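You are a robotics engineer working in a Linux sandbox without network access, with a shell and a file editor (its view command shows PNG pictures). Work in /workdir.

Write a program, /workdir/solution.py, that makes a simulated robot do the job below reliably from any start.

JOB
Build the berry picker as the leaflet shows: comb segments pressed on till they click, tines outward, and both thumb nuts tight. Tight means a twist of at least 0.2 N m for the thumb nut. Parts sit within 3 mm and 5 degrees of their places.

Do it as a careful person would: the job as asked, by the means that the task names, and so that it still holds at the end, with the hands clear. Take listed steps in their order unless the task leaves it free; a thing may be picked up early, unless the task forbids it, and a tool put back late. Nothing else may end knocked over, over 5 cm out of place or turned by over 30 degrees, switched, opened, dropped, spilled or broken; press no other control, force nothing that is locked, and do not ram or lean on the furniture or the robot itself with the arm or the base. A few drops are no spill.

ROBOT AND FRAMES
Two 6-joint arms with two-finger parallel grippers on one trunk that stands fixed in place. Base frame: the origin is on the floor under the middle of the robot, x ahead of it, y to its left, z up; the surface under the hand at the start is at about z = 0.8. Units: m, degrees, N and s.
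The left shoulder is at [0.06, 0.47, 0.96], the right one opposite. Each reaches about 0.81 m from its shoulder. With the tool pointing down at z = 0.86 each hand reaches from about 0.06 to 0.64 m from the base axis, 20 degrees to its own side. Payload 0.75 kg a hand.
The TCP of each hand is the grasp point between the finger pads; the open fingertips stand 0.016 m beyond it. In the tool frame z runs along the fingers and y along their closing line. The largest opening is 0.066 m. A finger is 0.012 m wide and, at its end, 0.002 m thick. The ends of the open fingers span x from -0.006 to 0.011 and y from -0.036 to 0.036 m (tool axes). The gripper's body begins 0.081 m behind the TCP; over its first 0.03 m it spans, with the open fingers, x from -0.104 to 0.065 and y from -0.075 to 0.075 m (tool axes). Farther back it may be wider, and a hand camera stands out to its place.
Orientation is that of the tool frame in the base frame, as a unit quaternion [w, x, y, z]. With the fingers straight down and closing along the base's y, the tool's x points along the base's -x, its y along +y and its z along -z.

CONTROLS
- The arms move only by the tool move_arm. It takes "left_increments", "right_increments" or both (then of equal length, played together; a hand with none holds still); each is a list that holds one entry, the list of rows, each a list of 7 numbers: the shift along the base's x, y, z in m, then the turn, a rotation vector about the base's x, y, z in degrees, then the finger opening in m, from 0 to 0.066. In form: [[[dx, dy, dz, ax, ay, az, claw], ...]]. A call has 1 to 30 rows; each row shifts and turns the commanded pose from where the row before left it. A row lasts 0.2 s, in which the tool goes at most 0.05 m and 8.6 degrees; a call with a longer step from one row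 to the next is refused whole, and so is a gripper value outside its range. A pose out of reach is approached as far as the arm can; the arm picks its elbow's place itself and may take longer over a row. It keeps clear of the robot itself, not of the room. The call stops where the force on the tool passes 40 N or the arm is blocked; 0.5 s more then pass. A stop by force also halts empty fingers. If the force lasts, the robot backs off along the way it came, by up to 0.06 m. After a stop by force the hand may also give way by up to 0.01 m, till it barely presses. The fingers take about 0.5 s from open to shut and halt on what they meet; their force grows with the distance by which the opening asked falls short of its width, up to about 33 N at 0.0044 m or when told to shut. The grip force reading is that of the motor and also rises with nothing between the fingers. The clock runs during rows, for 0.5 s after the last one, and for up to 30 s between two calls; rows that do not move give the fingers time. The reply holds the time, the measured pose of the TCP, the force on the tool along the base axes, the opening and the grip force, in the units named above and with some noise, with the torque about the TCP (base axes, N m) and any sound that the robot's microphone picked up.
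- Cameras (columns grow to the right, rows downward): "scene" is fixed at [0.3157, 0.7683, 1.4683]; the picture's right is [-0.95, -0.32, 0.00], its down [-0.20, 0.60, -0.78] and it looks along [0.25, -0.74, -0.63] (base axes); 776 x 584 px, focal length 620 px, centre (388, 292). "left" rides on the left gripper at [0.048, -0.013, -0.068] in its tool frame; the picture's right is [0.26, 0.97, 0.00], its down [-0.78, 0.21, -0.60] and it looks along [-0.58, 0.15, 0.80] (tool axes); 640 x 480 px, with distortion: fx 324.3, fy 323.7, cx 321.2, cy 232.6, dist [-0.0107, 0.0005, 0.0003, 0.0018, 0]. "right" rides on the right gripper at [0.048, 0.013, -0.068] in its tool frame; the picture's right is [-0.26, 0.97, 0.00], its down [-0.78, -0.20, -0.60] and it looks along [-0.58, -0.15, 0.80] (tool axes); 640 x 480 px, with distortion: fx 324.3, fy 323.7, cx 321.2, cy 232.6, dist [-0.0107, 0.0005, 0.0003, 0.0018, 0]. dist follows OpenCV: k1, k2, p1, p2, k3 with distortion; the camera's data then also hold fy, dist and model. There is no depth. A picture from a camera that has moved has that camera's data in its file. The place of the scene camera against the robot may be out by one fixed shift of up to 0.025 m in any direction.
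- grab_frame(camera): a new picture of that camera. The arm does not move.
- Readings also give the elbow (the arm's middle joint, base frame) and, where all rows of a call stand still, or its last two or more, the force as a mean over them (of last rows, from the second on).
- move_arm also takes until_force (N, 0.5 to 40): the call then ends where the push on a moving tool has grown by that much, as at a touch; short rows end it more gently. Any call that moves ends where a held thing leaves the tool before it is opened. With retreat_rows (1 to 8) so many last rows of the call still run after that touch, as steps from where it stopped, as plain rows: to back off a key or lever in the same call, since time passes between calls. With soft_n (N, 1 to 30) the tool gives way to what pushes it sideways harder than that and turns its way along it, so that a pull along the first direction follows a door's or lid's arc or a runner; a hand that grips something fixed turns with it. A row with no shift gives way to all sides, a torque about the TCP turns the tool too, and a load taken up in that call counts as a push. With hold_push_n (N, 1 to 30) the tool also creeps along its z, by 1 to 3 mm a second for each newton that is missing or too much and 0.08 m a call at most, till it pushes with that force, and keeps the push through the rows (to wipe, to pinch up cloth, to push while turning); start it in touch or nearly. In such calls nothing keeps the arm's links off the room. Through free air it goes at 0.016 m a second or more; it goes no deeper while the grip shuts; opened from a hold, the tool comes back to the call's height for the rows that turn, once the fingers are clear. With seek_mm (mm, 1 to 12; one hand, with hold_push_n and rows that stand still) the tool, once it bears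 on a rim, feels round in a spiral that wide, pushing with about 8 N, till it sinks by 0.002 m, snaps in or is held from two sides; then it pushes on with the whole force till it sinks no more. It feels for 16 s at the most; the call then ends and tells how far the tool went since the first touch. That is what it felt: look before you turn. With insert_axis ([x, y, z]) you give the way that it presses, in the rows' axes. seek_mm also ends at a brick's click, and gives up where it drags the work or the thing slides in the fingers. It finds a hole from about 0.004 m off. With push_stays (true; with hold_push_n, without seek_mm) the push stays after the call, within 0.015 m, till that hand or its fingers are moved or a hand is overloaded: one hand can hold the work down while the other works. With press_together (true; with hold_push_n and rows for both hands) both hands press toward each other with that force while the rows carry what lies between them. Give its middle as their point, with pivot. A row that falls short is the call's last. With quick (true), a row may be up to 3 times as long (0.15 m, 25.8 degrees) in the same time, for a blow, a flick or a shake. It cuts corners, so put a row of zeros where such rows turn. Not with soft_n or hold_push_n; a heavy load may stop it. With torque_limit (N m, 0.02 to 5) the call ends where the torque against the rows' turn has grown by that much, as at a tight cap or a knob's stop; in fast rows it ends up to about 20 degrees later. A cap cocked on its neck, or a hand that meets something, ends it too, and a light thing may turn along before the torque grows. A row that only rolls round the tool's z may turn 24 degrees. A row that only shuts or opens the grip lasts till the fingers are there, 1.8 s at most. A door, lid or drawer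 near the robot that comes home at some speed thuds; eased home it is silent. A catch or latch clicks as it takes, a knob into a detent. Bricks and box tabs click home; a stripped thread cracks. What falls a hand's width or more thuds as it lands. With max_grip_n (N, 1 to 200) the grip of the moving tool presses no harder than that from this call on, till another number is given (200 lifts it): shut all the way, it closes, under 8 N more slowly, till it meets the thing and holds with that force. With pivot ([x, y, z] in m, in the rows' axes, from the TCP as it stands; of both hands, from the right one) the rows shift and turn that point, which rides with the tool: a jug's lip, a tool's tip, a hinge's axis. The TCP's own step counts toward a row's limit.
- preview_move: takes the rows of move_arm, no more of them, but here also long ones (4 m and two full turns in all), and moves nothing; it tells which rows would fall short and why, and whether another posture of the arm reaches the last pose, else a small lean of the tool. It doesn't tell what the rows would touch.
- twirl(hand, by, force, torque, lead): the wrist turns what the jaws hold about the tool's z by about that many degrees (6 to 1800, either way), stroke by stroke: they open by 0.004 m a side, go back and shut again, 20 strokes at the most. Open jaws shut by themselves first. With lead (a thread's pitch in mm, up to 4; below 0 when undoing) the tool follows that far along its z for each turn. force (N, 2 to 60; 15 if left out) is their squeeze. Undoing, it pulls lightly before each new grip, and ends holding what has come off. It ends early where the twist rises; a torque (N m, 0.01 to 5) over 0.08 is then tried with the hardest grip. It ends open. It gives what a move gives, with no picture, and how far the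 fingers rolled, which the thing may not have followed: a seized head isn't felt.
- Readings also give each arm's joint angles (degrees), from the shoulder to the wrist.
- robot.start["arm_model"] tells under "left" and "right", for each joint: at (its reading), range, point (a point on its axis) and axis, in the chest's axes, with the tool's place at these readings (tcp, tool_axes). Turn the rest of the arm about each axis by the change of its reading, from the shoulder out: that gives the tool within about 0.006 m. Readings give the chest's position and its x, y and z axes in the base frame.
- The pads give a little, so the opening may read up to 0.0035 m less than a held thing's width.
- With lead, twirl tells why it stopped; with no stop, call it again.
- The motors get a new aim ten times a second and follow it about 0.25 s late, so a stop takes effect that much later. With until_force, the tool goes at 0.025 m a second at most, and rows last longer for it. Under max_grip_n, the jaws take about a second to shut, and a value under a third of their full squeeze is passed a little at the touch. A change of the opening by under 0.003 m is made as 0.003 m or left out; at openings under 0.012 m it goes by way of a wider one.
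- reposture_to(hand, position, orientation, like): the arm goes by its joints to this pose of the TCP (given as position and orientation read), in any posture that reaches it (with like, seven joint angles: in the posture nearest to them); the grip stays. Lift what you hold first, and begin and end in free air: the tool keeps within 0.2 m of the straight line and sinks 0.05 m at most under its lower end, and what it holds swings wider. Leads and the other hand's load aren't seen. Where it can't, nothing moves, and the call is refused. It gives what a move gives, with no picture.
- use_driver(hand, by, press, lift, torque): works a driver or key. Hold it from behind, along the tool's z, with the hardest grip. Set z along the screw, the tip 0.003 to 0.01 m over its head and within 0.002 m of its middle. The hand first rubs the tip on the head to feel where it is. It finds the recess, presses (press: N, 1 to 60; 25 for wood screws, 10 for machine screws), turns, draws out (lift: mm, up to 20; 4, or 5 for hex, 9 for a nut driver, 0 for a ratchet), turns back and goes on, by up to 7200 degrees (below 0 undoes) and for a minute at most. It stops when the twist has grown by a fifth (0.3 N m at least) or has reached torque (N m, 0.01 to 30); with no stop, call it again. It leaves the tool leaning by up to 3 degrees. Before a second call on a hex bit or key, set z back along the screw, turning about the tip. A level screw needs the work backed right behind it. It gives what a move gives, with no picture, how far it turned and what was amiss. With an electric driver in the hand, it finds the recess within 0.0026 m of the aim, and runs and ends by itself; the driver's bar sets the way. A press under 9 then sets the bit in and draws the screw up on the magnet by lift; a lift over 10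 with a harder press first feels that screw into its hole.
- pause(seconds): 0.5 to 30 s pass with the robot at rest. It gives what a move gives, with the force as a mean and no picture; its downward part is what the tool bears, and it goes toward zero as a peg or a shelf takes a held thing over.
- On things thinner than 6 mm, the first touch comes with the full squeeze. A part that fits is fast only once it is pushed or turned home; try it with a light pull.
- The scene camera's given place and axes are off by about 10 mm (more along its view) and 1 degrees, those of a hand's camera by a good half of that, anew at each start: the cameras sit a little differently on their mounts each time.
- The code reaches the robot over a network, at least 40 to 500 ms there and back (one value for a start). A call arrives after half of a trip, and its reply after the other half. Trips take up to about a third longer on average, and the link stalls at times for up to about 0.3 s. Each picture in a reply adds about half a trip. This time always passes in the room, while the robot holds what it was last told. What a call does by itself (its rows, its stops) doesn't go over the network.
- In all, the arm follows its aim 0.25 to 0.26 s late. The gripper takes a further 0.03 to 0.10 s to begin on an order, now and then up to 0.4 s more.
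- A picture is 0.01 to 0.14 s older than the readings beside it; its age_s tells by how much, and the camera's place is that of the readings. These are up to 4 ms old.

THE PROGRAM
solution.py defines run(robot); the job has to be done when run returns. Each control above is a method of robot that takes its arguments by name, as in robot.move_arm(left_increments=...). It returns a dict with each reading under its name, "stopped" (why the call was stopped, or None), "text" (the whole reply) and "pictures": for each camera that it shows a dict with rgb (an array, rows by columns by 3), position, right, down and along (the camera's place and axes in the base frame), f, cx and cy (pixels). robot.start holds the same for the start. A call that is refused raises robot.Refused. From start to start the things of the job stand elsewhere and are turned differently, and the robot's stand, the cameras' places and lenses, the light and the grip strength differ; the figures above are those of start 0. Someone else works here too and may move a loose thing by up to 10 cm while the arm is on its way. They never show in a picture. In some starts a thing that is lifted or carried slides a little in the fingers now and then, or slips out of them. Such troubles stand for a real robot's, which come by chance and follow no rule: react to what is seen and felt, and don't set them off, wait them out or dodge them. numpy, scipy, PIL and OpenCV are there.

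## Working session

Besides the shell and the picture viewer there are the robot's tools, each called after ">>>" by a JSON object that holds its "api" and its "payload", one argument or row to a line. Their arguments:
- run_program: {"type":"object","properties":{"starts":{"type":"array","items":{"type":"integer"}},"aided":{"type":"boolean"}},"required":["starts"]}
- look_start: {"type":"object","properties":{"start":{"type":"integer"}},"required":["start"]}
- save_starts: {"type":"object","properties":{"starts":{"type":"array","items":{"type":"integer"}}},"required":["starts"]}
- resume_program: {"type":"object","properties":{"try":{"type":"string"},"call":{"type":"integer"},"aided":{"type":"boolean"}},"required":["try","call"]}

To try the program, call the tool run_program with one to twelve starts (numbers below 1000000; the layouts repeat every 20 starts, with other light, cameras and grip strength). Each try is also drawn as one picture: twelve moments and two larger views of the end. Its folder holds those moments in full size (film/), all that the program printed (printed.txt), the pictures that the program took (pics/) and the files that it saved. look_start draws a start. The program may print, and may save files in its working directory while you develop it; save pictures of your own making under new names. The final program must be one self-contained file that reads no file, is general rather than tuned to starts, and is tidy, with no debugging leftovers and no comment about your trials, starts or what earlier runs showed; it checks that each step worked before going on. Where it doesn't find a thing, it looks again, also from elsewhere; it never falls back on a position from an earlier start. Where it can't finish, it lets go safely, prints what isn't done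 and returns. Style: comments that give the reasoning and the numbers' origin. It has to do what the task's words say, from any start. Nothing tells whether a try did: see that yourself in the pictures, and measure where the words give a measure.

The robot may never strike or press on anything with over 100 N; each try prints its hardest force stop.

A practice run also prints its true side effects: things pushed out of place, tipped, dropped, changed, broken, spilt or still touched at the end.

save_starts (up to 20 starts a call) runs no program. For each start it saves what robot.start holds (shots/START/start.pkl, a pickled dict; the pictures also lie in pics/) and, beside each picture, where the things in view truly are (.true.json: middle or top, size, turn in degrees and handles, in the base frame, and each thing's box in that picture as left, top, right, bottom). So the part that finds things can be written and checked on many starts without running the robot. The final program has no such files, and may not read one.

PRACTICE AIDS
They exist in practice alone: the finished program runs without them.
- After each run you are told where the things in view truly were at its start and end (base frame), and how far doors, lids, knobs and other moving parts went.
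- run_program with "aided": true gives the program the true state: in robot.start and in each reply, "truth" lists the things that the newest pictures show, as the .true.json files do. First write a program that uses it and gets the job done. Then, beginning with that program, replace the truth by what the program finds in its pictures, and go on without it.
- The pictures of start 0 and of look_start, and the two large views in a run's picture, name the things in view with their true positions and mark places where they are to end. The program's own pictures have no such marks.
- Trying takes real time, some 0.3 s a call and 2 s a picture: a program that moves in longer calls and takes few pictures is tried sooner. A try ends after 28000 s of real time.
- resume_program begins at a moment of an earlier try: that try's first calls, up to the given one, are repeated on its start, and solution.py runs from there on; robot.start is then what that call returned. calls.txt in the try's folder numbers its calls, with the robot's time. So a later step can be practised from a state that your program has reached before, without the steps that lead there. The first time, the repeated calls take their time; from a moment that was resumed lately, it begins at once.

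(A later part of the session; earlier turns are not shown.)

```bash
cd /workdir && cat src/h_act.py
```

```text
# ---------------------------------------------------------------------------
# Picking, carrying and building in.
# ---------------------------------------------------------------------------
RAMP, HOVER = 17 * MM, 5 * MM       # above an entry: where the slide down begins, and its last halt


ENTRY_PUSH = dict(comb=(6, 9))
NUT_TRAVEL, NUT_PITCH, NUT_LIFT = 6 * MM, 1 * MM, 1.5 * MM
NUT_PUSH, SEATING_TWIST, TIGHT_TWIST, FULL_TWIST = 3, 0.14, 0.26, 0.32


class Builder(Bench):
    def squeeze(self, arm, opening):
        arm.grip = opening
        arm.send([arm.aim] * 2)

    def pick(self, part, carry):
        arm, grasp = carry.arm, carry.grasp
        twin = inv(part.T) @ carry.start
        arm.grip = OPEN
        tool = carry.start @ grasp.T
        self.go(arm, raised(arm, arm.joints_for(tool), tool[2, 3] + 55 * MM))
        if self.sight_loose(arm, arm.photo(), part) is None:
            raise Missing(part)
        arm.grip = grasp.opening
        arm.line(arm.ramp(part.T @ twin @ grasp.T, TIP)(20 * MM), shift=10 * MM, rest=2)
        seen = self.sight_loose(arm, arm.photo(), part, 1.5, 1.5)
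        if seen is None:
            raise Missing(part)
        ramp = arm.ramp(seen @ twin @ grasp.T, TIP)
        arm.poise(ramp, 20 * MM)
        arm.come_down(ramp, 20 * MM, 7 * MM, step=3 * MM)
        say('   hover', between(ramp(7 * MM), arm.tool) / SC)
        arm.adapt(ramp(7 * MM))
        arm.come_down(ramp, 7 * MM, 0)
        say('   at part', between(ramp(0), arm.tool) / SC)
        self.squeeze(arm, 0.0)
        say('   gap', arm.gap, grasp.width)
        if not -4 * MM < arm.gap - grasp.width < 2 * MM:
            self.squeeze(arm, grasp.opening)
            raise Missing(part)
        # The pads have drawn the part into their middle and turned it square to them.
        pads = pose(apply(inv(grasp.T), grasp.point))
        slid = between(pads, inv(arm.tool) @ seen @ twin @ grasp.T @ pads) * (1, 0, 1, 0, 1, 0)
        arm.load = part
        arm.hold = arm.taken = nudge(pads, slid) @ inv(grasp.T @ pads)
        arm.line(shifted(arm.tool, Z * STOPOVER_RISE), shift=6 * MM, rest=2)
        self.sight_load(arm, arm.photo())

    def release(self, arm, rise):
        part, arm.load = arm.load, None
        part.T = arm.tool @ arm.hold
        self.squeeze(arm, round(arm.gap + 11 * MM, 3))
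        arm.line(shifted(arm.tool, Z * rise), shift=8 * MM)

    def check_reach(self, arm, tool):
        """A part that has turned in the fingers may call for a pose that the plan did not foresee."""
        q = arm.joints_for(tool)
        if q[2] < ELBOW_LEAST - 6 * DEG or q[4] > 126 * DEG or arm_room(
                arm, q, round(arm.gap, 3), self.besides()) < -3 * MM:
            raise Trouble('the %s sits too crooked in the fingers' % arm.load.kind)

    def put_down(self, arm, T):
        part = arm.load
        self.check_reach(arm, T @ inv(arm.hold))
        self.go(arm, arm.joints_for(shifted(T @ inv(arm.hold), Z * STOPOVER_RISE)))
        self.sight_load(arm, arm.photo())
        tool = T @ inv(arm.hold)
        self.check_reach(arm, tool)
        ramp = arm.ramp(tool, TIP)
        arm.poise(ramp, RAMP)
        arm.come_down(ramp, RAMP, -3 * MM, step=3 * MM)
        say('   put down', between(tool, arm.tool) / SC)
        if arm.tool[2, 3] - tool[2, 3] > 6 * MM:
            raise Trouble('the %s meets something before it is down' % part.kind)
        arm.relax()
        self.release(arm, 35 * MM)
        part.T = flat(*part.T[:2, 3], 0, yaw_of(part.T))

    def set_aside(self, arm):
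        """Puts the held part on whatever free spot suits the way it sits in the fingers."""
        spots, rooms = free_spots(arm.load.shape, self.board.T, [*self.besides(), self.tine_space()])
        tools = spots @ inv(arm.hold)
        costs = (strain(arm, tools, 85 * DEG) + 10 * soft(rooms, 30 * MM, 5 * MM) + self.chance.random(len(spots))
                 + 3 * np.linalg.norm(tools[:, :3, 3] - arm.tool[:3, 3], axis=1))
        for i in np.argsort(costs)[:np.isfinite(costs).sum()]:
            if rooms[i] > 5 * MM and arm_room(arm, arm.joints_for(tools[i]), 0.04, self.besides()) > 0:
                return self.put_down(arm, spots[i])
        raise Trouble('no place to put the %s down' % arm.load.kind)

    def gauge(self, arm, seat):
        """Looks at the held part and the floor together. Returns the tool's pose for the seat."""
        picture = arm.photo()
        if not self.sight_load(arm, picture):
            say('   NOT SEEN in the hand')
        floor = self.sight_floor(arm, picture)
        if floor is None:
            raise Missing(self.floor)
        self.check_reach(arm, floor @ seat @ inv(arm.hold))
        return floor @ seat @ inv(arm.hold)

    def thread(self, arm, seat, seated, entry, points, first):
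        """Brings the held part's holes over their pegs, and a few mm down onto them."""
        kind = arm.load.kind
        neighbours = [p.seat[:2, 3] for p in self.built() if p.kind == kind == 'comb']
        drift = self.floor.T[:2, :2] @ unit(seat[:2, 3] - np.mean(neighbours, 0)) / 4 if neighbours else (0, 0)

        def ramp_to(seated, offset):
            middle = apply(arm.hold, points.mean(0))
            return arm.ramp(shifted(seated, Z * entry + offset), middle, drift, 0.03 * DEG if first else 0)

        for attempt in range(8):
            offset = rot(Z * 2.4 * attempt) @ X * 0.35 * MM * np.sqrt(max(attempt - 1, 0))
            for loop in range(3):
                ramp = ramp_to(seated, offset)
                arm.poise(ramp, RAMP)
                arm.come_down(ramp, RAMP, HOVER)
                if abs(arm.tool[2, 3] - ramp(HOVER)[2, 3]) < 6 * MM:
                    arm.adapt(ramp(HOVER))
                say('   hover', (apply(arm.tool @ arm.hold, points.mean(0)) - apply(ramp(HOVER) @ arm.hold, points.mean(0))) / MM, rotvec(arm.tool @ inv(ramp(HOVER))) / DEG)
                seated = self.gauge(arm, seat)
                ramp = ramp_to(seated, offset)
                miss = apply(arm.tool @ arm.hold, points) - apply(ramp(HOVER) @ arm.hold, points)
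                say('   miss', (miss / MM).round(1).tolist())
                if np.linalg.norm(miss[:, :2], axis=1).max() < 1.3 * MM and miss[:, 2].min() > -2.5 * MM:
                    break
            arm.come_down(ramp, HOVER, -6 * MM, step=1.5 * MM)
            for force in (*ENTRY_PUSH.get(kind, (3,)), None):
                sunk = apply(ramp(0) @ arm.hold, points) - apply(arm.tool @ arm.hold, points)
                say('   ENTRY', kind, attempt, 'loops', loop + 1, 'next', force, 'sunk', (sunk / MM).round(1).tolist(), arm.reply[arm.name + '_wrist_force'], brief(arm.reply))
                if sunk[:, 2].mean() > 3.8 * MM:
                    return seated
                if force:
                    arm.push(force, apply(arm.hold, points.mean(0)))
        raise Trouble('the %s does not go on' % kind)

    def build_in(self, carry, seat):
        arm, part = carry.arm, carry.arm.load
        place = pose(seat[:3, 3])
        twin = inv(place) @ seat
        arm.clicked = False
        self.check_reach(arm, self.floor.T @ seat @ inv(arm.hold))
        self.go(arm, arm.joints_for(way_in(part.kind, self.floor.T @ place)[0] @ twin @ inv(arm.hold)))
        seated = self.gauge(arm, seat)
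        way = np.array(way_in(part.kind, seated @ arm.hold @ inv(twin))) @ twin @ inv(arm.hold)
        if way[0][2, 3] - seated[2, 3] > ENTRIES[part.kind][0][0] * MM + RAMP + 5 * MM:
            arm.anchor(arm.aim_for(arm.joints_for(way[0]), np.zeros(6)))
            for T in way:
                arm.line(T, shift=6 * MM, turn=4 * DEG, rest=2)
                say('   way in', between(T, arm.tool) / SC, arm.reply[arm.name + '_wrist_force'])
        for i, (entry, points) in enumerate(ENTRIES[part.kind]):
            seated = self.thread(arm, seat, seated, entry * MM, np.array(points) * MM, i == 0)
        above = arm.tool[2, 3] - seated[2, 3]
        if part.kind not in ('comb', 'nut'):
            arm.come_down(arm.ramp(shifted(seated, Z * above), TIP), 0, -above - 4 * MM, step=3 * MM)
        say('   seat', (arm.tool[:3, 3] - seated[:3, 3]) / MM, arm.reply[arm.name + '_wrist_force'], brief(arm.reply))
        for force in (12, 16, 20, 24, 28, 32) if part.kind == 'comb' else (5,):
            if arm.clicked:
                break
            arm.push(force, apply(arm.hold, carry.grasp.point))
            say('   push', force, (arm.tool[:3, 3] - seated[:3, 3]) / MM, arm.reply[arm.name + '_wrist_force'], brief(arm.reply))
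        arm.relax()
        seated = self.gauge(arm, seat)
        off = between(seated @ arm.hold, arm.tool @ arm.hold)
        say('   SEATED', part.kind, off / SC, arm.clicked)
        if not arm.clicked and off[2] > dict(comb=0.7, nut=9).get(part.kind, 2.5) * MM:
            raise Trouble('the %s does not go home' % part.kind)
        self.release(arm, 40 * MM)
        part.seat = shifted(seat, Z * NUT_TRAVEL * (part.kind == 'nut'))
        part.T = self.floor.T @ part.seat
        self.inspect(arm, part)
        return part

    def inspect(self, arm, part):
        picture = arm.photo()
        floor = self.sight_floor(arm, picture)
        if floor is None:
            return
        guess = arm.expect(picture.q, floor @ part.seat)
        others = self.in_the_way(arm, picture, part.shape, guess, [part])
        home, off = (fit(picture, part.shape, guess, doubt, others) for doubt in (spread(0.5, 0.5), spread((1.5, 1.5, 5), 3)))
        say('   INSPECT', part.kind, '%.2f %.2f n%d' % (home.score, off.score, home.count), between(guess, home.T) / SC, between(guess, off.T) / SC)

    def tighten(self, nut):
        """Runs a nut down its rod in long strokes, then pulls it tight in a short one."""
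        seat = pose(np.r_[nut.seat[:2, 3], SEATS['nut'][0][2] * MM])
        plan = plan_strokes(self.arms, self.floor.T @ shifted(seat, Z * NUT_LIFT), self.besides(nut))
        if plan is None:
            raise Trouble('no hand can turn the nut')
        arm, grasp, first, last = plan
        say('strokes', arm.name, grasp.lean, first / DEG, last / DEG)
        point, floor, began = apply(inv(grasp.T), grasp.point), self.floor.T, self.floor.T
        short = (first + last) / 2 + np.linspace(17.5, -17.5, 8) * DEG
        angle = short[0]

        def path(end, rise=0.0):
            nonlocal angle
            height = NUT_LIFT + (nut.seat[2, 3] - seat[2, 3]) / 2 + rise
            angles, angle = np.linspace(angle, end, int(abs(end - angle) / (7.5 * DEG)) + 2)[1:], end
            return arm.joints_for(np.array([floor @ seat @ flat(0, 0, height, a) @ grasp.T for a in angles]))

        def turn_to(end, push):
            qs = path(end)
            if not arm.send([aim + arm.lead_for(q, push, point) for q, aim in zip(qs, arm.aims_along(qs))]):
                raise Trouble('the hand was stopped at the nut')
            axis = arm.chain(arm.q)[:3, 2]
            say('      turn %.0f tool %.2f up %.2f' % (end / DEG, arm.reply[arm.name + '_moment'] @ axis / axis[2], arm.reply[arm.name + '_moment'][2]), arm.gap, arm.reply[arm.name + '_wrist_force'], between(arm.tool_at(qs[-1]), arm.tool) / SC)
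            return arm.reply[arm.name + '_moment'] @ axis / axis[2]

        def stroke(angles, enough):
            nonlocal floor
            arm.follow(path(angles[0], 1 * MM), rest=0)
            arm.anchor(arm.aims_along(path(angle))[0])
            floor = self.sight_floor(arm, arm.photo())
            nut_report(self, arm)
            if floor is None or abs(between(began, floor)[5]) > 8 * DEG:
                raise Missing(self.floor)
            arm.grip = 0.0
            arm.follow(path(angle), rest=0)
            if not -4 * MM < arm.gap - grasp.width < 2 * MM:
                raise Trouble('the fingers missed the nut')
            peak = 0.0
            for end in angles[1:]:
                nut.turns += (angle - end) / (2 * np.pi)
                peak = max(peak, turn_to(end, NUT_PUSH) - idle)
                if peak > enough:
                    break
            say('   STROKE total %.2f peak %.2f' % (nut.turns, peak), arm.reply[arm.name + '_gripper_force'], brief(arm.reply))
            nut.seat = shifted(seat, Z * max(NUT_TRAVEL - nut.turns * NUT_PITCH, 0))
            arm.relax()
            self.squeeze(arm, NUT_OPENING)
            return peak

        arm.grip = NUT_OPENING
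        self.go(arm, path(angle, 35 * MM)[0])
        floor = self.sight_floor(arm, arm.photo())
        if floor is None:
            raise Missing(self.floor)
        arm.line(arm.tool_at(path(angle, 4 * MM)[0]), shift=8 * MM, rest=0)
        arm.anchor(arm.aims_along(path(angle))[0])
        idle = np.mean([turn_to(end, 0) for end in short[1:7]][1:])
        twist, pulls = 0.0, 0
        while nut.turns < 9 and pulls < 5:
            if twist > SEATING_TWIST:
                twist = stroke(short, FULL_TWIST)
                pulls += twist > SEATING_TWIST
                if twist > TIGHT_TWIST:
                    arm.line(shifted(arm.tool, Z * 40 * MM), shift=8 * MM)
                    self.inspect(arm, nut)
                    return nut_report(self, arm)
            else:
                pieces = 1 if nut.turns < 4 else round((first - last) / (20 * DEG))
                twist = stroke(np.linspace(first, last, pieces + 1), SEATING_TWIST)
        raise Trouble('the nut does not get tight')

    def tine_space(self):
        return Part('tines', self.floor.T @ TINES_AT)

    def clear_tine_space(self):
        """Moves away what lies where the tines will be. A single comb may stay if it is the first to go on."""
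        for _ in range(8):
            space = self.tine_space()
            there = [p for p in self.loose() if clearance(space.shape, space.T, p.shape, p.T) < 4 * MM]
            there.sort(key=lambda p: p.kind == 'comb')
            if not there or (len(there) == 1 and there[0].kind == 'comb'):
                return there
            for part in there:
                start = Station(part.kind, part.T, self.besides(part))
                carry = plan_stopover(self.arms, start, None, self.board.T, [space])[1]
                if carry:
                    say('carry', part.kind, carry.arm.name, 'out of the way', carry.start[:3, 3], carry.end[:3, 3])
                    self.pick(part, carry)
                    self.put_down(carry.arm, carry.end)
                    break
            else:
                break
        return []

    def carry_to_seat(self, kind, seat):
        """Builds in the handiest part of a kind, by way of a free spot if need be."""
        for _ in range(4):
            best, direct, chosen, carry = np.inf, False, None, None
            for part in (kind == 'comb' and self.clear_tine_space()) or self.loose(kind):
                start = Station(kind, part.T, self.besides(part))
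                end = Station(kind, self.floor.T @ seat, self.besides(part), way_in(kind, self.floor.T @ seat))
                plan = plan_carry(self.arms, start, end, best)
                if plan:
                    best, direct, chosen, carry = plan.cost, True, part, plan
                if best > 2.5:
                    cost, plan = plan_stopover(self.arms, start, end, self.board.T, [self.tine_space()], best - 2.5)
                    if plan:
                        best, direct, chosen, carry = cost + 2.5, False, part, plan
            if carry is None:
                raise Trouble('no way to bring a %s to its place' % kind)
            say('carry', kind, carry.arm.name, 'direct' if direct else 'stopover', round(best, 1), 'lean', carry.grasp.lean, carry.start[:3, 3], carry.end[:3, 3])
            self.pick(chosen, carry)
            if direct:
                return self.build_in(carry, inv(self.floor.T) @ carry.end)
            self.put_down(carry.arm, carry.end)
        raise Trouble('the %s gets no nearer to its place' % kind)

    def withdraw(self):
        """Takes the hands straight up from the work, and empties them."""
        for arm in self.arms:
            if not arm.load and arm.grip < 0.01:
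                self.squeeze(arm, round(arm.gap + 12 * MM, 3))
            rise = 0.04 if arm.tool[2, 3] < 0.13 else 0
            if arm.load and room(arm.load.shape, arm.tool @ arm.hold, [self.floor]) < 10 * MM:
                rise = (SEATS[arm.load.kind][0][2] + WAYS_IN[arm.load.kind][0][1]) * MM - (arm.tool @ arm.hold)[2, 3]
            if rise > 0:
                arm.line(shifted(arm.tool, Z * rise), shift=5 * MM)
            if arm.load:
                self.set_aside(arm)

    def persist(self, step, *arguments):
        """Tries a step till it has worked. In between it clears up, and looks again at what it has lost track of."""
        trouble = None
        for attempt in range(7):
            try:
                if trouble:
                    self.withdraw()
                    if attempt % 3 == 0:
                        self.parts = self.besides(*self.loose())
                        self.survey()
                    if isinstance(trouble, Missing) and trouble.part in self.parts:
                        self.find_again(trouble.part)
                return step(*arguments)
            except Trouble as new:
                say('TROUBLE', new)
                trouble = new
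                on_trouble(self)
        raise trouble

    def build(self):
        done = 0
        for kind, seats in SEATS.items():
            for seat in seats:
                done += 1
                if done > len(self.built()):
                    part = self.persist(self.carry_to_seat, kind, pose(np.array(seat) * MM))
                    report(self); checkpoint(self, kind)
                for nut in self.built():
                    if nut.kind == 'nut' and not nut.turns:
                        self.persist(self.tighten, nut)
                        report(self); checkpoint(self, 'tight')

    def hands_clear(self):
        self.withdraw()
        for arm in self.arms:
            self.travel(arm, arm.park)
```

```bash
cd /workdir && cat w/dev.py w/r9.py w/mk.sh w/lg.sh w/pv.py w/eng.py w/t42.py w/dry.py
```

```text
# ---------------- development helpers (not in the final program) ----------------
import pickle, os, time
np.set_printoptions(precision=2, suppress=True, linewidth=200)
SC = np.r_[[MM] * 3, [DEG] * 3]
class Tap:
    """logs all calls"""
    def __init__(s, robot):
        s.r = robot; s.start = robot.start; s.Refused = robot.Refused; s.calls = []; s.truth = {}; s.tag = ''
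        s.note(robot.start)
    def note(s, r):
        if r.get('truth'): s.truth_now = r['truth']
    def __getattr__(s, name):
        f = getattr(s.r, name)
        def g(**kw):
            r = f(**kw); s.note(r)
            s.calls.append(dict(name=name, kw=kw, tag=s.tag, r={k: ({c: {a: b for a, b in p.items() if a != 'rgb'} for c, p in v.items()} if k == 'pictures' else v) for k, v in r.items()}))
            return r
        return g
def true_pose(t):
    n = t['name']; T = flat(*t['centre'], (t.get('yaw', 0) + 90) * DEG)
    off = {'picker floor': (0, 0, -47), 'comb segment': (38.5, 0, -9), 'clamp bar': (0, 0, -14), 'picker side': (0, 0, -31), 'picker back': (0, 0, -31),
           'berry gate': (0, 0, -26), 'handle plate': (0, 0, -26), 'thumb nut': (0, 0, -8)}.get(n, (0, 0, -9))
    return T @ pose(np.array(off) * MM)
def truths(tr, name): return [true_pose(t) for t in tr if t['name'] == name]
def brief(r):
    return ' | '.join(l for l in r['text'].split('\n') if not any(k in l for k in ('_position', '_orientation', '_moment', 'joint angles', '_elbow', 'chest ', 'joints allow', '_gripper_force', '_finger_gap', '_wrist_force', '_mean force')))
KIND={'comb segment':'comb','clamp bar':'bar','picker side':'side','picker back':'back','berry gate':'gate','handle plate':'lid','thumb nut':'nut','picker floor':'floor'}
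def say(*a): print(*a)
def note(name, f, step): print('   fit %s %.2f n%d' % (name, f.score, f.count), (step / SC).round(1))
PICS = []
_photo = Arm.photo
def _p(s):
    p = _photo(s); b = BENCH[0]
    d = dict(p.__dict__); d.update(rgb=cv2.imencode('.png', p.rgb.astype(np.uint8), [cv2.IMWRITE_PNG_COMPRESSION, 1])[1], smooth=None, free=np.packbits(p.free), camera=None, errors=s.errors, base=s.base, arm=s.name, tool=s.tool_at(p.q), lens=s.lens(), call=len(s.robot.calls) + CALL0[0],
        hold=(s.load.kind, s.hold) if s.load else None, parts=[(x.kind, x.T, x.seat) for x in b.parts if x is not s.load], truth=getattr(s.robot, 'truth_now', None))
    with open('pics.pkl', 'ab') as f: pickle.dump(d, f)
    PICS.append(1); print('  [pic %d call %d]' % (len(PICS) - 1, d['call']))
    return p
Arm.photo = _p
BENCH = [None]; CALL0 = [0]
def checkpoint(b, tag=''):
    n = len(b.robot.calls) + CALL0[0]
    st = dict(n=n, arms=[{k: v for k, v in a.__dict__.items() if k not in ('robot', 'load')} for a in b.arms], load=[b.parts.index(a.load) if a.load else None for a in b.arms],
              parts=[{k: v for k, v in p.__dict__.items() if k != 'shape'} for p in b.parts], extra={k: v for k, v in b.__dict__.items() if k not in ('robot', 'arms', 'parts', 'floor', 'board')})
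    pickle.dump(st, open('ck_%d.pkl' % n, 'wb')); print('CHECKPOINT', n, tag, time.strftime('%H:%M:%S'), 'cpu %.0f' % time.process_time(), 't', b.arms[0].reply['time_s'], b.arms[1].reply['time_s'])
def restore(cls, robot, path):
    st = pickle.load(open('/workdir/runs/' + path, 'rb')); b = cls.__new__(cls); b.robot = robot; b.parts = []; b.arms = []; CALL0[0] = st['n']
    for d in [d for d in st['parts'] if d['kind'] in SHAPES]:
        p = Part(d['kind'], d['T']); p.__dict__.update(d); b.parts.append(p)
    for d, l in zip(st['arms'], st['load']):
        a = Arm.__new__(Arm); a.__dict__.update(d); a.robot = robot; a.load = None if l is None else b.parts[l]; b.arms.append(a)
    b.floor = b.parts[0]; b.board = [p for p in b.parts if p.kind == 'board'][0]; b.__dict__.update(st['extra']); BENCH[0] = b
    return b
def true_layout(b, i):
    import json
    T = {}
    for c in ['scene', 'left', 'right']:
        for t in json.load(open(f'/workdir/shots/{i}/pics/000_{c}.true.json'))['things']: T[(t['name'], tuple(t['centre']))] = t
    F = truths(T.values(), 'picker floor')[0]; b.F = F
    b.parts += [Part(KIND[t['name']], inv(F) @ true_pose(t)) for t in T.values() if t['name'] in KIND and t['name'] != 'picker floor']
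    b.board = Part('board', flat(.02, 0, 0))
    b.parts += [b.board, Part('surroundings', flat(.02, 0, 0))] + [Part('rack', p.T @ SLOTS[p.kind]) for p in b.parts if p.kind in SLOTS]
    return F
def report(b):
    tr = getattr(b.robot, 'truth_now', [])
    F = truths(tr, 'picker floor')
    if F: print('TRUTH floor', between(b.F, F[0])[[0, 1, 5]] / SC[[0, 1, 5]], [(KIND[t['name']], *(between(F[0], true_pose(t))[[0, 1, 2]] / MM).round(1).tolist(), round(yaw_of(inv(F[0]) @ true_pose(t)) / DEG), t['tilt']) for t in tr if t['name'] in KIND and t['name'] != 'picker floor' and np.abs(between(F[0], true_pose(t))[:2]).max() < .08])

def quiet(f):
    """the tool's reply shows the tail of the prints, so they go to a file of their own"""
    def run(robot):
        import sys, traceback
        out = sys.stdout; sys.stdout = open('log.txt', 'w', buffering=1)
        try: f(robot)
        except Exception: traceback.print_exc(file=sys.stdout)
        finally:
            sys.stdout = out; print(''.join(open('log.txt').readlines()[-3:])[-500:])
    return run

def auto_restore(cls, robot):
    import glob
    s = os.getcwd().split('start')[-1]
    for f in sorted(glob.glob(f'/workdir/runs/*_start{s}/ck_*.pkl'), reverse=True):
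        n = f.split('ck_')[-1][:-4]
        try: L = [l.split() for l in open(os.path.dirname(f) + '/calls.txt')]
        except OSError: continue
        if any(l[0] == n and abs(float(l[1]) - robot.start['time_s']) < .06 for l in L):
            print('restored', f); return restore(cls, robot, f.split('runs/')[1])
    raise SystemExit('no checkpoint')

def nut_report(b, arm):
    tr = getattr(b.robot, 'truth_now', [])
    print('      truth', [(t['centre'], t['yaw'], t['tilt']) for t in tr if t['name'] == 'thumb nut' and t['centre'][2] > .85], [(t['centre'][:2], t['yaw']) for t in tr if t['name'] == 'picker floor'])


def on_trouble(b):
    b.robot.grab_frame(camera='scene')
    print('TRUE', [(KIND.get(t['name'], t['name']), *(apply(inv(b.F), t['centre']) / MM).round().tolist(), t.get('yaw'), t.get('tilt')) for t in b.robot.truth_now if t['name'] in KIND or 'rack' in t['name']] if hasattr(b, 'F') else '')
    checkpoint(b, 'trouble')
    b.troubles = getattr(b, 'troubles', 0) + 1
    if b.troubles > 6: raise SystemExit('too many troubles')


@quiet
def run(robot):
    robot = Tap(robot)
    try:
        if robot.start['time_s'] > 0: b = auto_restore(Builder, robot)
        else:
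            b = BENCH[0] = Builder(robot); print(time.strftime('%H:%M:%S'))
            b.get_ready()
            if hasattr(robot, 'truth_now'):
                robot.grab_frame(camera='scene'); b.truth0 = robot.truth_now
                b.F = [F for c in robot.calls for F in truths(c['r'].get('truth') or [], 'picker floor')][0]
            checkpoint(b, 'ready')
        b.build()
        print('ALL DONE')
    except (Trouble, SystemExit) as e: print('END', e)
    b.hands_clear()
#!/bin/bash
# usage: mk.sh extra.py...  -> solution.py
cd /workdir; cat src/[a-x]_*.py "$@" > solution.py; python -c "import ast;ast.parse(open('solution.py').read())"
#!/bin/bash
grep "carry\|REFIND\|REFUSED\|ENTRY\|SEATED\|push\|SLID\|   seat\|CHECK\|END\|Error\|NOT SEEN\|gap\|way in\|TRUTH\|^[A-Z]" /workdir/runs/$1/log.txt | cut -c1-${2:-190}
# usage: pv.py RUN idx,idx [crop|full] : pictures of a run with the believed models drawn in
from eng import *
import sys
def load(run):
    out=[]
    with open(f'/workdir/runs/{run}/pics.pkl','rb') as f:
        while True:
            try: out.append(pickle.load(f))
            except EOFError: return out
def pic(d):
    p=Picture.__new__(Picture);p.__dict__=dict(d);p.rgb=cv2.imdecode(d["rgb"],1);p.smooth=cv2.GaussianBlur(p.rgb.astype(np.float32),(0,0),.6)
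    p.free=np.unpackbits(d['free'])[:p.rgb[...,0].size].reshape(p.rgb.shape[:2])>0
    p.cam=d['tool']@d['lens'];return p
def items(p):
    it=[(SHAPES[p.hold[0]],inv(p.lens)@p.hold[1])] if p.hold else []
    return it+[(SHAPES[k],inv(p.cam)@T) for k,T,s in p.parts if k not in('surroundings',)]
if __name__=='__main__':
    D=load(sys.argv[1]);mode=sys.argv[3] if len(sys.argv)>3 else 'full';out=[]
    for i in map(int,sys.argv[2].split(',')):
        p=pic(D[i]);p.rgb=(p.rgb/255)**.7*255
        sc=2 if 'crop' in mode else 1
        im=draw(p,[] if 'raw' in mode else items(p),sc)
        if 'crop' in mode: im=im[200:680,320:960]
        im=im.copy();cv2.putText(im,str(i),(5,470),0,.8,(0,255,255),2);out.append(im)
    mont(out,2 if len(out) in(2,4) else min(3,len(out)))
import glob,os,pickle
for f in sorted(glob.glob('/workdir/src/[a-x]_*.py')): exec(compile(open(f).read(),f,'exec'))
np.set_printoptions(precision=2,suppress=True,linewidth=200)
def draw(pic,items,scale=2,crop=None,img=None):
    im=cv2.resize(pic.rgb[:,:,::-1].astype(np.uint8),None,fx=scale,fy=scale,interpolation=cv2.INTER_CUBIC)
    allp=[]
    for k,(sh,T) in enumerate(items):
        keep,pts,px,n,rim=visible_edges(pic,sh,T,[x for j,x in enumerate(items) if j!=k])
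        allp.append(px)
        for p,nn,r in zip(px,n,rim):
            q=(p+0.5)*scale-0.5;t=nn[::-1]*(1,-1)*2
            cv2.line(im,tuple(((q-t)*16).astype(int)),tuple(((q+t)*16).astype(int)),(255,255,0) if r else (255,0,255),1,cv2.LINE_AA,4)
    if crop is not None:
        allp=np.vstack(allp[:1]); c=(allp.min(0)+allp.max(0))/2*scale if len(allp) else np.array([320,240])*scale
        x=int(np.clip(c[0]-crop[0]/2,0,im.shape[1]-crop[0]));y=int(np.clip(c[1]-crop[1]/2,0,im.shape[0]-crop[1]))
        im=im[y:y+crop[1],x:x+crop[0]]
    return im
def mont(a,n=3,name='/workdir/w/a.png'):
    a=list(a)
    while len(a)%n: a.append(a[0]*0)
    cv2.imwrite(name,np.vstack([np.hstack(a[i:i+n]) for i in range(0,len(a),n)]))
exec(compile(open('/workdir/w/dev.py').read(),'/workdir/w/dev.py','exec')); plain_photo=_photo
from dry import *
def upto(i,stop):
    r=R();r.start=pickle.load(open(f'/workdir/shots/{i}/start.pkl','rb'));b=Dry(r);F=true_layout(b,i);b.log=[]
    for a in b.arms: a.base=inv(F);a.q=a.park
    for kind,seats in SEATS.items():
        if kind==stop: return b
        for seat,p in zip(seats,b.loose(kind)): p.seat=p.T=pose(np.array(seat)*MM)
def show(b,st):
    for arm in b.arms:
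        print('   ',arm.name,[(round(c,1),g.lean,(g.point/MM).round()[:2].tolist(),int(g.T[:2,1].sum())) for c,a,g in varied_grasps([arm],st)], 'no-collision min',st.strains(arm).min().round(1))
if __name__=='__main__':
  for i,kind in [(15,'lid'),(5,'back'),(12,'back')]:
    b=upto(i,kind);p=b.loose(kind)[0];seat=pose(np.array(SEATS[kind][0])*MM)
    print(i,kind,p.T[:3,3],yaw_of(p.T)/DEG)
    st=Station(kind,p.T,b.besides(p));en=Station(kind,seat,b.besides(p),way_in(kind,seat));show(b,st);show(b,en)
    c=plan_stopover(b.arms,st,en,b.board.T);print(c[0],c[1] and c[1].end[:3,3])
  b=upto(5,'comb');p=max(b.loose('comb'),key=lambda p:p.T[1,3]);print(p.T[:3,3],yaw_of(p.T)/DEG);show(b,Station('comb',p.T,b.besides(*b.loose('comb'))))
  b=upto(6,'back');eng.say=print;b.carry_to_seat('back',pose(np.array(SEATS['back'][0])*MM));print(b.log)
# plan-only dry run over layouts
from eng import *
import eng,sys,time,pickle
class R:
    pass
class Dry(Builder):
    def travel(s,arm,q):
        if plan_way(arm,q,s.besides()) is None: s.log.append('NOWAY')
        arm.q=q
    def pick(s,part,c):
        arm=c.arm;tool=c.start@c.grasp.T;arm.grip=arm.gap=OPEN
        s.go(arm,raised(arm,arm.joints_for(tool),tool[2,3]+.055))
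        arm.load=part;arm.hold=inv(c.grasp.T);arm.gap=c.grasp.width;arm.grip=0;arm.q=arm.joints_for(shifted(tool,Z*.03))
        s.log.append('%s%s%.0f'%(part.kind[:2],arm.name[0].upper(),c.cost))
    def put_down(s,arm,T):
        s.check_reach(arm,T@inv(arm.hold));s.go(arm,arm.joints_for(shifted(T@inv(arm.hold),Z*.03)));arm.load.T=T;arm.load=None;s.log[-1]+='>'
    def build_in(s,c,seat):
        arm=c.arm;p=arm.load;place=pose(seat[:3,3]);s.check_reach(arm,seat@inv(arm.hold))
        s.go(arm,arm.joints_for(way_in(p.kind,place)[0]@inv(place)@seat@inv(arm.hold)))
        arm.q=arm.joints_for(shifted(seat@inv(arm.hold),Z*.04));p.seat=p.T=seat;arm.load=None;arm.gap=arm.grip=arm.gap+.01;return p
eng.say=lambda *a:None
if __name__=='__main__':
  for i in map(int,sys.argv[1].split(',')):
    r=R();r.start=pickle.load(open(f'/workdir/shots/{i}/start.pkl','rb'));b=Dry(r);F=true_layout(b,i);b.log=[];t0=time.time()
    for a in b.arms: a.base=inv(F);a.q=a.park
    for kind,seats in SEATS.items():
        for seat in seats:
            try: b.carry_to_seat(kind,pose(np.array(seat)*MM))
            except Trouble as e:
                b.log.append('!!%s!!'%e)
                for a in b.arms: a.load=None
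    print(i,' '.join(b.log),round(time.time()-t0),flush=True)
```

```bash
cd /workdir && grep -n "carry\|TROUBLE\|TRUE\|found\|      no \|SLID\|DROP\|put down" runs/028_start41/log.txt | cut -c1-600 | tail -50
```

```text
68:      no comb 0.61 [-198.  316.    0.] 92 0
70:carry nut right out of the way [-0.12 -0.04 -0.  ] [-0.09 -0.1   0.  ]
82:   put down [ 0.02 -1.38  1.63  0.08  0.03  0.26]
83:carry comb right direct 0.1 lean 0 [-0.09  0.01 -0.  ] [-0.05  0.04  0.01]
113:carry comb left direct 3.2 lean 25 [-0.04  0.11 -0.  ] [-0.05  0.03  0.01]
151:carry comb left stopover 3.4 lean 0 [-0.08  0.25  0.  ] [-0.16  0.12  0.  ]
164:   put down [-0.76  0.31  0.71 -0.07 -0.25  0.25]
165:carry comb right direct 0.7 lean 0 [-0.16  0.12  0.  ] [-0.05  0.01  0.01]
196:carry comb left stopover 3.5 lean 0 [-0.04  0.3  -0.  ] [-0.13  0.11  0.  ]
208:   put down [ 0.15  0.64  0.86 -0.37  0.09 -0.06]
209:carry comb right direct 0.7 lean 0 [-0.13  0.1   0.  ] [-0.05 -0.01  0.01]
214:TROUBLE the comb is not where it was
215:TRUE [('bar', 10.0, -270.0, 14.0, -90.0, 0), ('side', 80.0, 280.0, 37.0, -90.0, 0), ('side', 80.0, 220.0, 37.0, -90.0, 0), ('back', 130.0, -250.0, 37.0, -90.0, 0), ('gate', 80.0, -250.0, 32.0, -90.0, 0), ('lid', -90.0, -280.0, 25.0, -90.0, 0), ('comb', -80.0, 352.0, 9.0, -90.0, 0), ('comb', -68.0, 179.0, 9.0, -138.0, 0), ('comb', -93.0, 45.0, 19.0, -90.0, 0), ('comb', 13.0, 145.0, 9.0, 174.0, 0), ('comb', -93.0, 9.0, 19.0, -90.0, 0), ('comb', -93.0, 27.0, 19.0, -90.0, 0), ('nut', -150.0, -93.0, 8.0, -140.0, 0), ('nut', -85.0, -103.0, 8.0, 70.0, 0), ('floor', 0.0, 0.0, 47.0, -90.0, 0)]
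220:found comb 0.74 [-43. 149.  -0.] -47 0
221:carry comb right direct 2.7 lean 20 [-0.04  0.15 -0.  ] [-0.05 -0.01  0.01]
255:carry comb left stopover 4.0 lean 10 [-0.04  0.35  0.  ] [-0.16  0.12  0.  ]
267:   put down [ 0.87 -0.26  1.06  0.15  0.18 -0.03]
268:carry comb right direct 0.7 lean 0 [-0.16  0.12  0.  ] [-0.06 -0.03  0.01]
271:TROUBLE the comb is not where it was
272:TRUE [('bar', 10.0, -270.0, 14.0, -90.0, 0), ('side', 80.0, 280.0, 37.0, -90.0, 0), ('side', 80.0, 220.0, 37.0, -90.0, 0), ('back', 130.0, -250.0, 37.0, -90.0, 0), ('gate', 80.0, -250.0, 32.0, -90.0, 0), ('lid', -90.0, -280.0, 25.0, -90.0, 0), ('comb', -123.0, 120.0, 9.0, 91.0, 0), ('comb', -94.0, -10.0, 20.0, -90.0, 1), ('comb', -94.0, 44.0, 19.0, -90.0, 0), ('comb', 13.0, 145.0, 9.0, 174.0, 0), ('comb', -94.0, 8.0, 19.0, -90.0, 0), ('comb', -94.0, 26.0, 19.0, -90.0, 0), ('nut', -150.0, -93.0, 8.0, -140.0, 0), ('nut', -85.0, -103.0, 8.0, 70.0, 0), ('floor', -1.0, -1.0, 47.0, -90.0, 0)]
277:      no comb 0.85 [-53. -12.   0.] 1 0
278:      no comb 0.72 [-54.  23.  -0.] 9 0
287:      no comb 0.68 [-56.  39.  -0.] 2 0
288:      no comb 0.63 [  8. 106.   0.] -96 0
289:carry comb left stopover 5.6 lean 20 [ 0.01  0.11 -0.  ] [-0.13  0.11  0.  ]
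302:   put down [ 2.66 -0.93 -2.12  0.1   0.55 -0.24]
303:carry comb right direct 0.7 lean 0 [-0.13  0.1   0.  ] [-0.06 -0.03  0.01]
337:TROUBLE no way to bring a comb to its place
338:TRUE [('bar', 10.0, -270.0, 14.0, -90.0, 0), ('side', 80.0, 280.0, 37.0, -90.0, 0), ('side', 80.0, 220.0, 37.0, -90.0, 0), ('back', 130.0, -250.0, 37.0, -90.0, 0), ('gate', 80.0, -250.0, 32.0, -90.0, 0), ('lid', -90.0, -280.0, 25.0, -90.0, 0), ('comb', -125.0, 120.0, 9.0, 90.0, 0), ('comb', -94.0, -9.0, 20.0, -90.0, 1), ('comb', -94.0, 45.0, 19.0, -90.0, 0), ('comb', -94.0, -27.0, 19.0, -90.0, 0), ('comb', -94.0, 9.0, 19.0, -90.0, 0), ('comb', -94.0, 27.0, 19.0, -90.0, 0), ('nut', -85.0, -103.0, 8.0, 70.0, 0), ('floor', -1.0, 0.0, 47.0, -90.0, 0)]
340:TROUBLE no way to bring a comb to its place
341:TRUE [('bar', 10.0, -270.0, 14.0, -90.0, 0), ('side', 80.0, 280.0, 37.0, -90.0, 0), ('side', 80.0, 220.0, 37.0, -90.0, 0), ('back', 130.0, -250.0, 37.0, -90.0, 0), ('gate', 80.0, -250.0, 32.0, -90.0, 0), ('lid', -90.0, -280.0, 25.0, -90.0, 0), ('comb', -125.0, 120.0, 9.0, 90.0, 0), ('comb', -94.0, -9.0, 20.0, -90.0, 1), ('comb', -94.0, 45.0, 19.0, -90.0, 0), ('comb', -94.0, -27.0, 19.0, -90.0, 0), ('comb', -94.0, 9.0, 19.0, -90.0, 0), ('comb', -94.0, 27.0, 19.0, -90.0, 0), ('nut', -85.0, -103.0, 8.0, 70.0, 0), ('floor', -1.0, 0.0, 47.0, -90.0, 0)]
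343:TROUBLE no way to bring a comb to its place
344:TRUE [('bar', 10.0, -270.0, 14.0, -90.0, 0), ('side', 80.0, 280.0, 37.0, -90.0, 0), ('side', 80.0, 220.0, 37.0, -90.0, 0), ('back', 130.0, -250.0, 37.0, -90.0, 0), ('gate', 80.0, -250.0, 32.0, -90.0, 0), ('lid', -90.0, -280.0, 25.0, -90.0, 0), ('comb', -125.0, 120.0, 9.0, 90.0, 0), ('comb', -94.0, -9.0, 20.0, -90.0, 1), ('comb', -94.0, 45.0, 19.0, -90.0, 0), ('comb', -94.0, -27.0, 19.0, -90.0, 0), ('comb', -94.0, 9.0, 19.0, -90.0, 0), ('comb', -94.0, 27.0, 19.0, -90.0, 0), ('nut', -85.0, -103.0, 8.0, 70.0, 0), ('floor', -1.0, 0.0, 47.0, -90.0, 0)]
354:found nut 1.15 [-150.  -94.   -0.] 9 0
355:found nut 1.08 [ -85. -104.   -0.] 9 0
356:found side 1.01 [ 80. 220.   6.] 0 0
357:found side 0.99 [ 80. 280.   6.] 0 0
358:found bar 0.98 [  11. -271.    0.] 0 0
359:found lid 0.94 [ -90. -281.   -0.] 0 0
360:found gate 0.88 [  80. -250.    6.] 0 0
361:found back 0.87 [ 130. -250.    6.] 0 0
362:      no bar 0.73 [-115.  -25.   -0.] 90 0
363:      no lid 0.73 [ -90. -280.    0.] 0 0
364:      no back 0.68 [ 92. 220.   6.] 90 0
365:      no side 0.64 [103. 280.   6.] 180 0
366:      no side 0.62 [103. 220.   6.] 180 0
367:TROUBLE no way to bring a comb to its place
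368:TRUE [('bar', 10.0, -270.0, 14.0, -90.0, 0), ('side', 80.0, 280.0, 37.0, -90.0, 0), ('side', 80.0, 220.0, 37.0, -90.0, 0), ('back', 130.0, -250.0, 37.0, -90.0, 0), ('gate', 80.0, -250.0, 32.0, -90.0, 0), ('lid', -90.0, -280.0, 25.0, -90.0, 0), ('comb', -125.0, 120.0, 9.0, 90.0, 0), ('comb', -94.0, -9.0, 20.0, -90.0, 1), ('comb', -94.0, 45.0, 19.0, -90.0, 0), ('comb', -94.0, -27.0, 19.0, -90.0, 0), ('comb', -94.0, 9.0, 19.0, -90.0, 0), ('comb', -94.0, 27.0, 19.0, -90.0, 0), ('nut', -150.0, -93.0, 8.0, -140.0, 0), ('nut', -85.0, -103.0, 8.0, 70.0, 0)]
370:TROUBLE no way to bring a comb to its place
371:TRUE [('bar', 10.0, -270.0, 14.0, -90.0, 0), ('side', 80.0, 280.0, 37.0, -90.0, 0), ('side', 80.0, 220.0, 37.0, -90.0, 0), ('back', 130.0, -250.0, 37.0, -90.0, 0), ('gate', 80.0, -250.0, 32.0, -90.0, 0), ('lid', -90.0, -280.0, 25.0, -90.0, 0), ('comb', -125.0, 120.0, 9.0, 90.0, 0), ('comb', -94.0, -9.0, 20.0, -90.0, 1), ('comb', -94.0, 45.0, 19.0, -90.0, 0), ('comb', -94.0, -27.0, 19.0, -90.0, 0), ('comb', -94.0, 9.0, 19.0, -90.0, 0), ('comb', -94.0, 27.0, 19.0, -90.0, 0), ('nut', -150.0, -93.0, 8.0, -140.0, 0), ('nut', -85.0, -103.0, 8.0, 70.0, 0)]
```

```bash
cd /workdir && sed -n 196,222p runs/028_start41/log.txt | cut -c1-200; echo ...; sed -n 255,290p runs/028_start41/log.txt | cut -c1-200
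```

```text
carry comb left stopover 3.5 lean 0 [-0.04  0.3  -0.  ] [-0.13  0.11  0.  ]
  [pic 48 call 156]
   fit comb 0.46 n186 [0.3 0.2 0.2 0.2 0.  1.1]
  [pic 49 call 158]
   fit comb 0.49 n167 [ 0.   0.1 -0.2  0.1  0.1 -0.1]
   hover [-0.25  0.66 -0.35  0.07 -0.14 -0.07]
   at part [ 0.02  0.82 -0.15  0.13 -0.05  0.24]
   gap 0.0216 0.022
  [pic 50 call 164]
   fit held comb 0.63 n125 [-0.1 -0.1 -0.2 -0.2  0.   0. ]
  [pic 51 call 166]
   fit held comb 0.68 n125 [-0.2 -0.  -0.1  0.   0.   0. ]
   put down [ 0.15  0.64  0.86 -0.37  0.09 -0.06]
carry comb right direct 0.7 lean 0 [-0.13  0.1   0.  ] [-0.05 -0.01  0.01]
  [pic 52 call 176]
   fit comb 0.48 n167 [ 0.4 -0.6  0.1  0.   0.  -0.1]
  [pic 53 call 178]
   fit comb 0.08 n165 [ 2.7  1.2 -0.1 -0.   0.  -0.4]
TROUBLE the comb is not where it was
TRUE [('bar', 10.0, -270.0, 14.0, -90.0, 0), ('side', 80.0, 280.0, 37.0, -90.0, 0), ('side', 80.0, 220.0, 37.0, -90.0, 0), ('back', 130.0, -250.0, 37.0, -90.0, 0), ('gate', 80.0, -250.0, 32.0, -90.0, 
CHECKPOINT 179 trouble 08:29:23 cpu 75 t 373.0 386.8
  [pic 54 call 184]
  [pic 55 call 186]
  [pic 56 call 189]
found comb 0.74 [-43. 149.  -0.] -47 0
carry comb right direct 2.7 lean 20 [-0.04  0.15 -0.  ] [-0.05 -0.01  0.01]
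  [pic 57 call 193]
...
carry comb left stopover 4.0 lean 10 [-0.04  0.35  0.  ] [-0.16  0.12  0.  ]
  [pic 64 call 220]
   fit comb 0.37 n166 [-0.3 -0.   0.1  0.  -0.   0.6]
  [pic 65 call 222]
   fit comb 0.46 n160 [-0.2  0.2  0.1 -0.   0.   0.2]
   hover [-0.48  1.64 -0.28 -0.07 -0.21 -0.3 ]
   at part [-0.06 -0.49  0.08 -0.13 -0.02  0.03]
   gap 0.0216 0.022
  [pic 66 call 228]
   fit held comb 0.53 n130 [-0.1  0.2 -0.2 -0.2  0.   0.1]
  [pic 67 call 231]
   fit held comb 0.70 n131 [-0.3  0.2 -0.2  0.1  0.1  0.2]
   put down [ 0.87 -0.26  1.06  0.15  0.18 -0.03]
carry comb right direct 0.7 lean 0 [-0.16  0.12  0.  ] [-0.06 -0.03  0.01]
  [pic 68 call 240]
   fit comb 0.27 n190 [ 3.5 -0.7  0.3 -0.1 -0.   1.2]
TROUBLE the comb is not where it was
TRUE [('bar', 10.0, -270.0, 14.0, -90.0, 0), ('side', 80.0, 280.0, 37.0, -90.0, 0), ('side', 80.0, 220.0, 37.0, -90.0, 0), ('back', 130.0, -250.0, 37.0, -90.0, 0), ('gate', 80.0, -250.0, 32.0, -90.0, 
CHECKPOINT 241 trouble 08:34:25 cpu 85 t 527.5 532.5
  [pic 69 call 245]
  [pic 70 call 247]
  [pic 71 call 250]
      no comb 0.85 [-53. -12.   0.] 1 0
      no comb 0.72 [-54.  23.  -0.] 9 0
  [pic 72 call 253]
  [pic 73 call 255]
  [pic 74 call 257]
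  [pic 75 call 259]
  [pic 76 call 262]
  [pic 77 call 264]
  [pic 78 call 266]
  [pic 79 call 268]
      no comb 0.68 [-56.  39.  -0.] 2 0
      no comb 0.63 [  8. 106.   0.] -96 0
carry comb left stopover 5.6 lean 20 [ 0.01  0.11 -0.  ] [-0.13  0.11  0.  ]
  [pic 80 call 271]
```

```bash
cd /workdir/w && python pv.py 028_start41 68,69,70,71 raw
```

```text
(no output)
```

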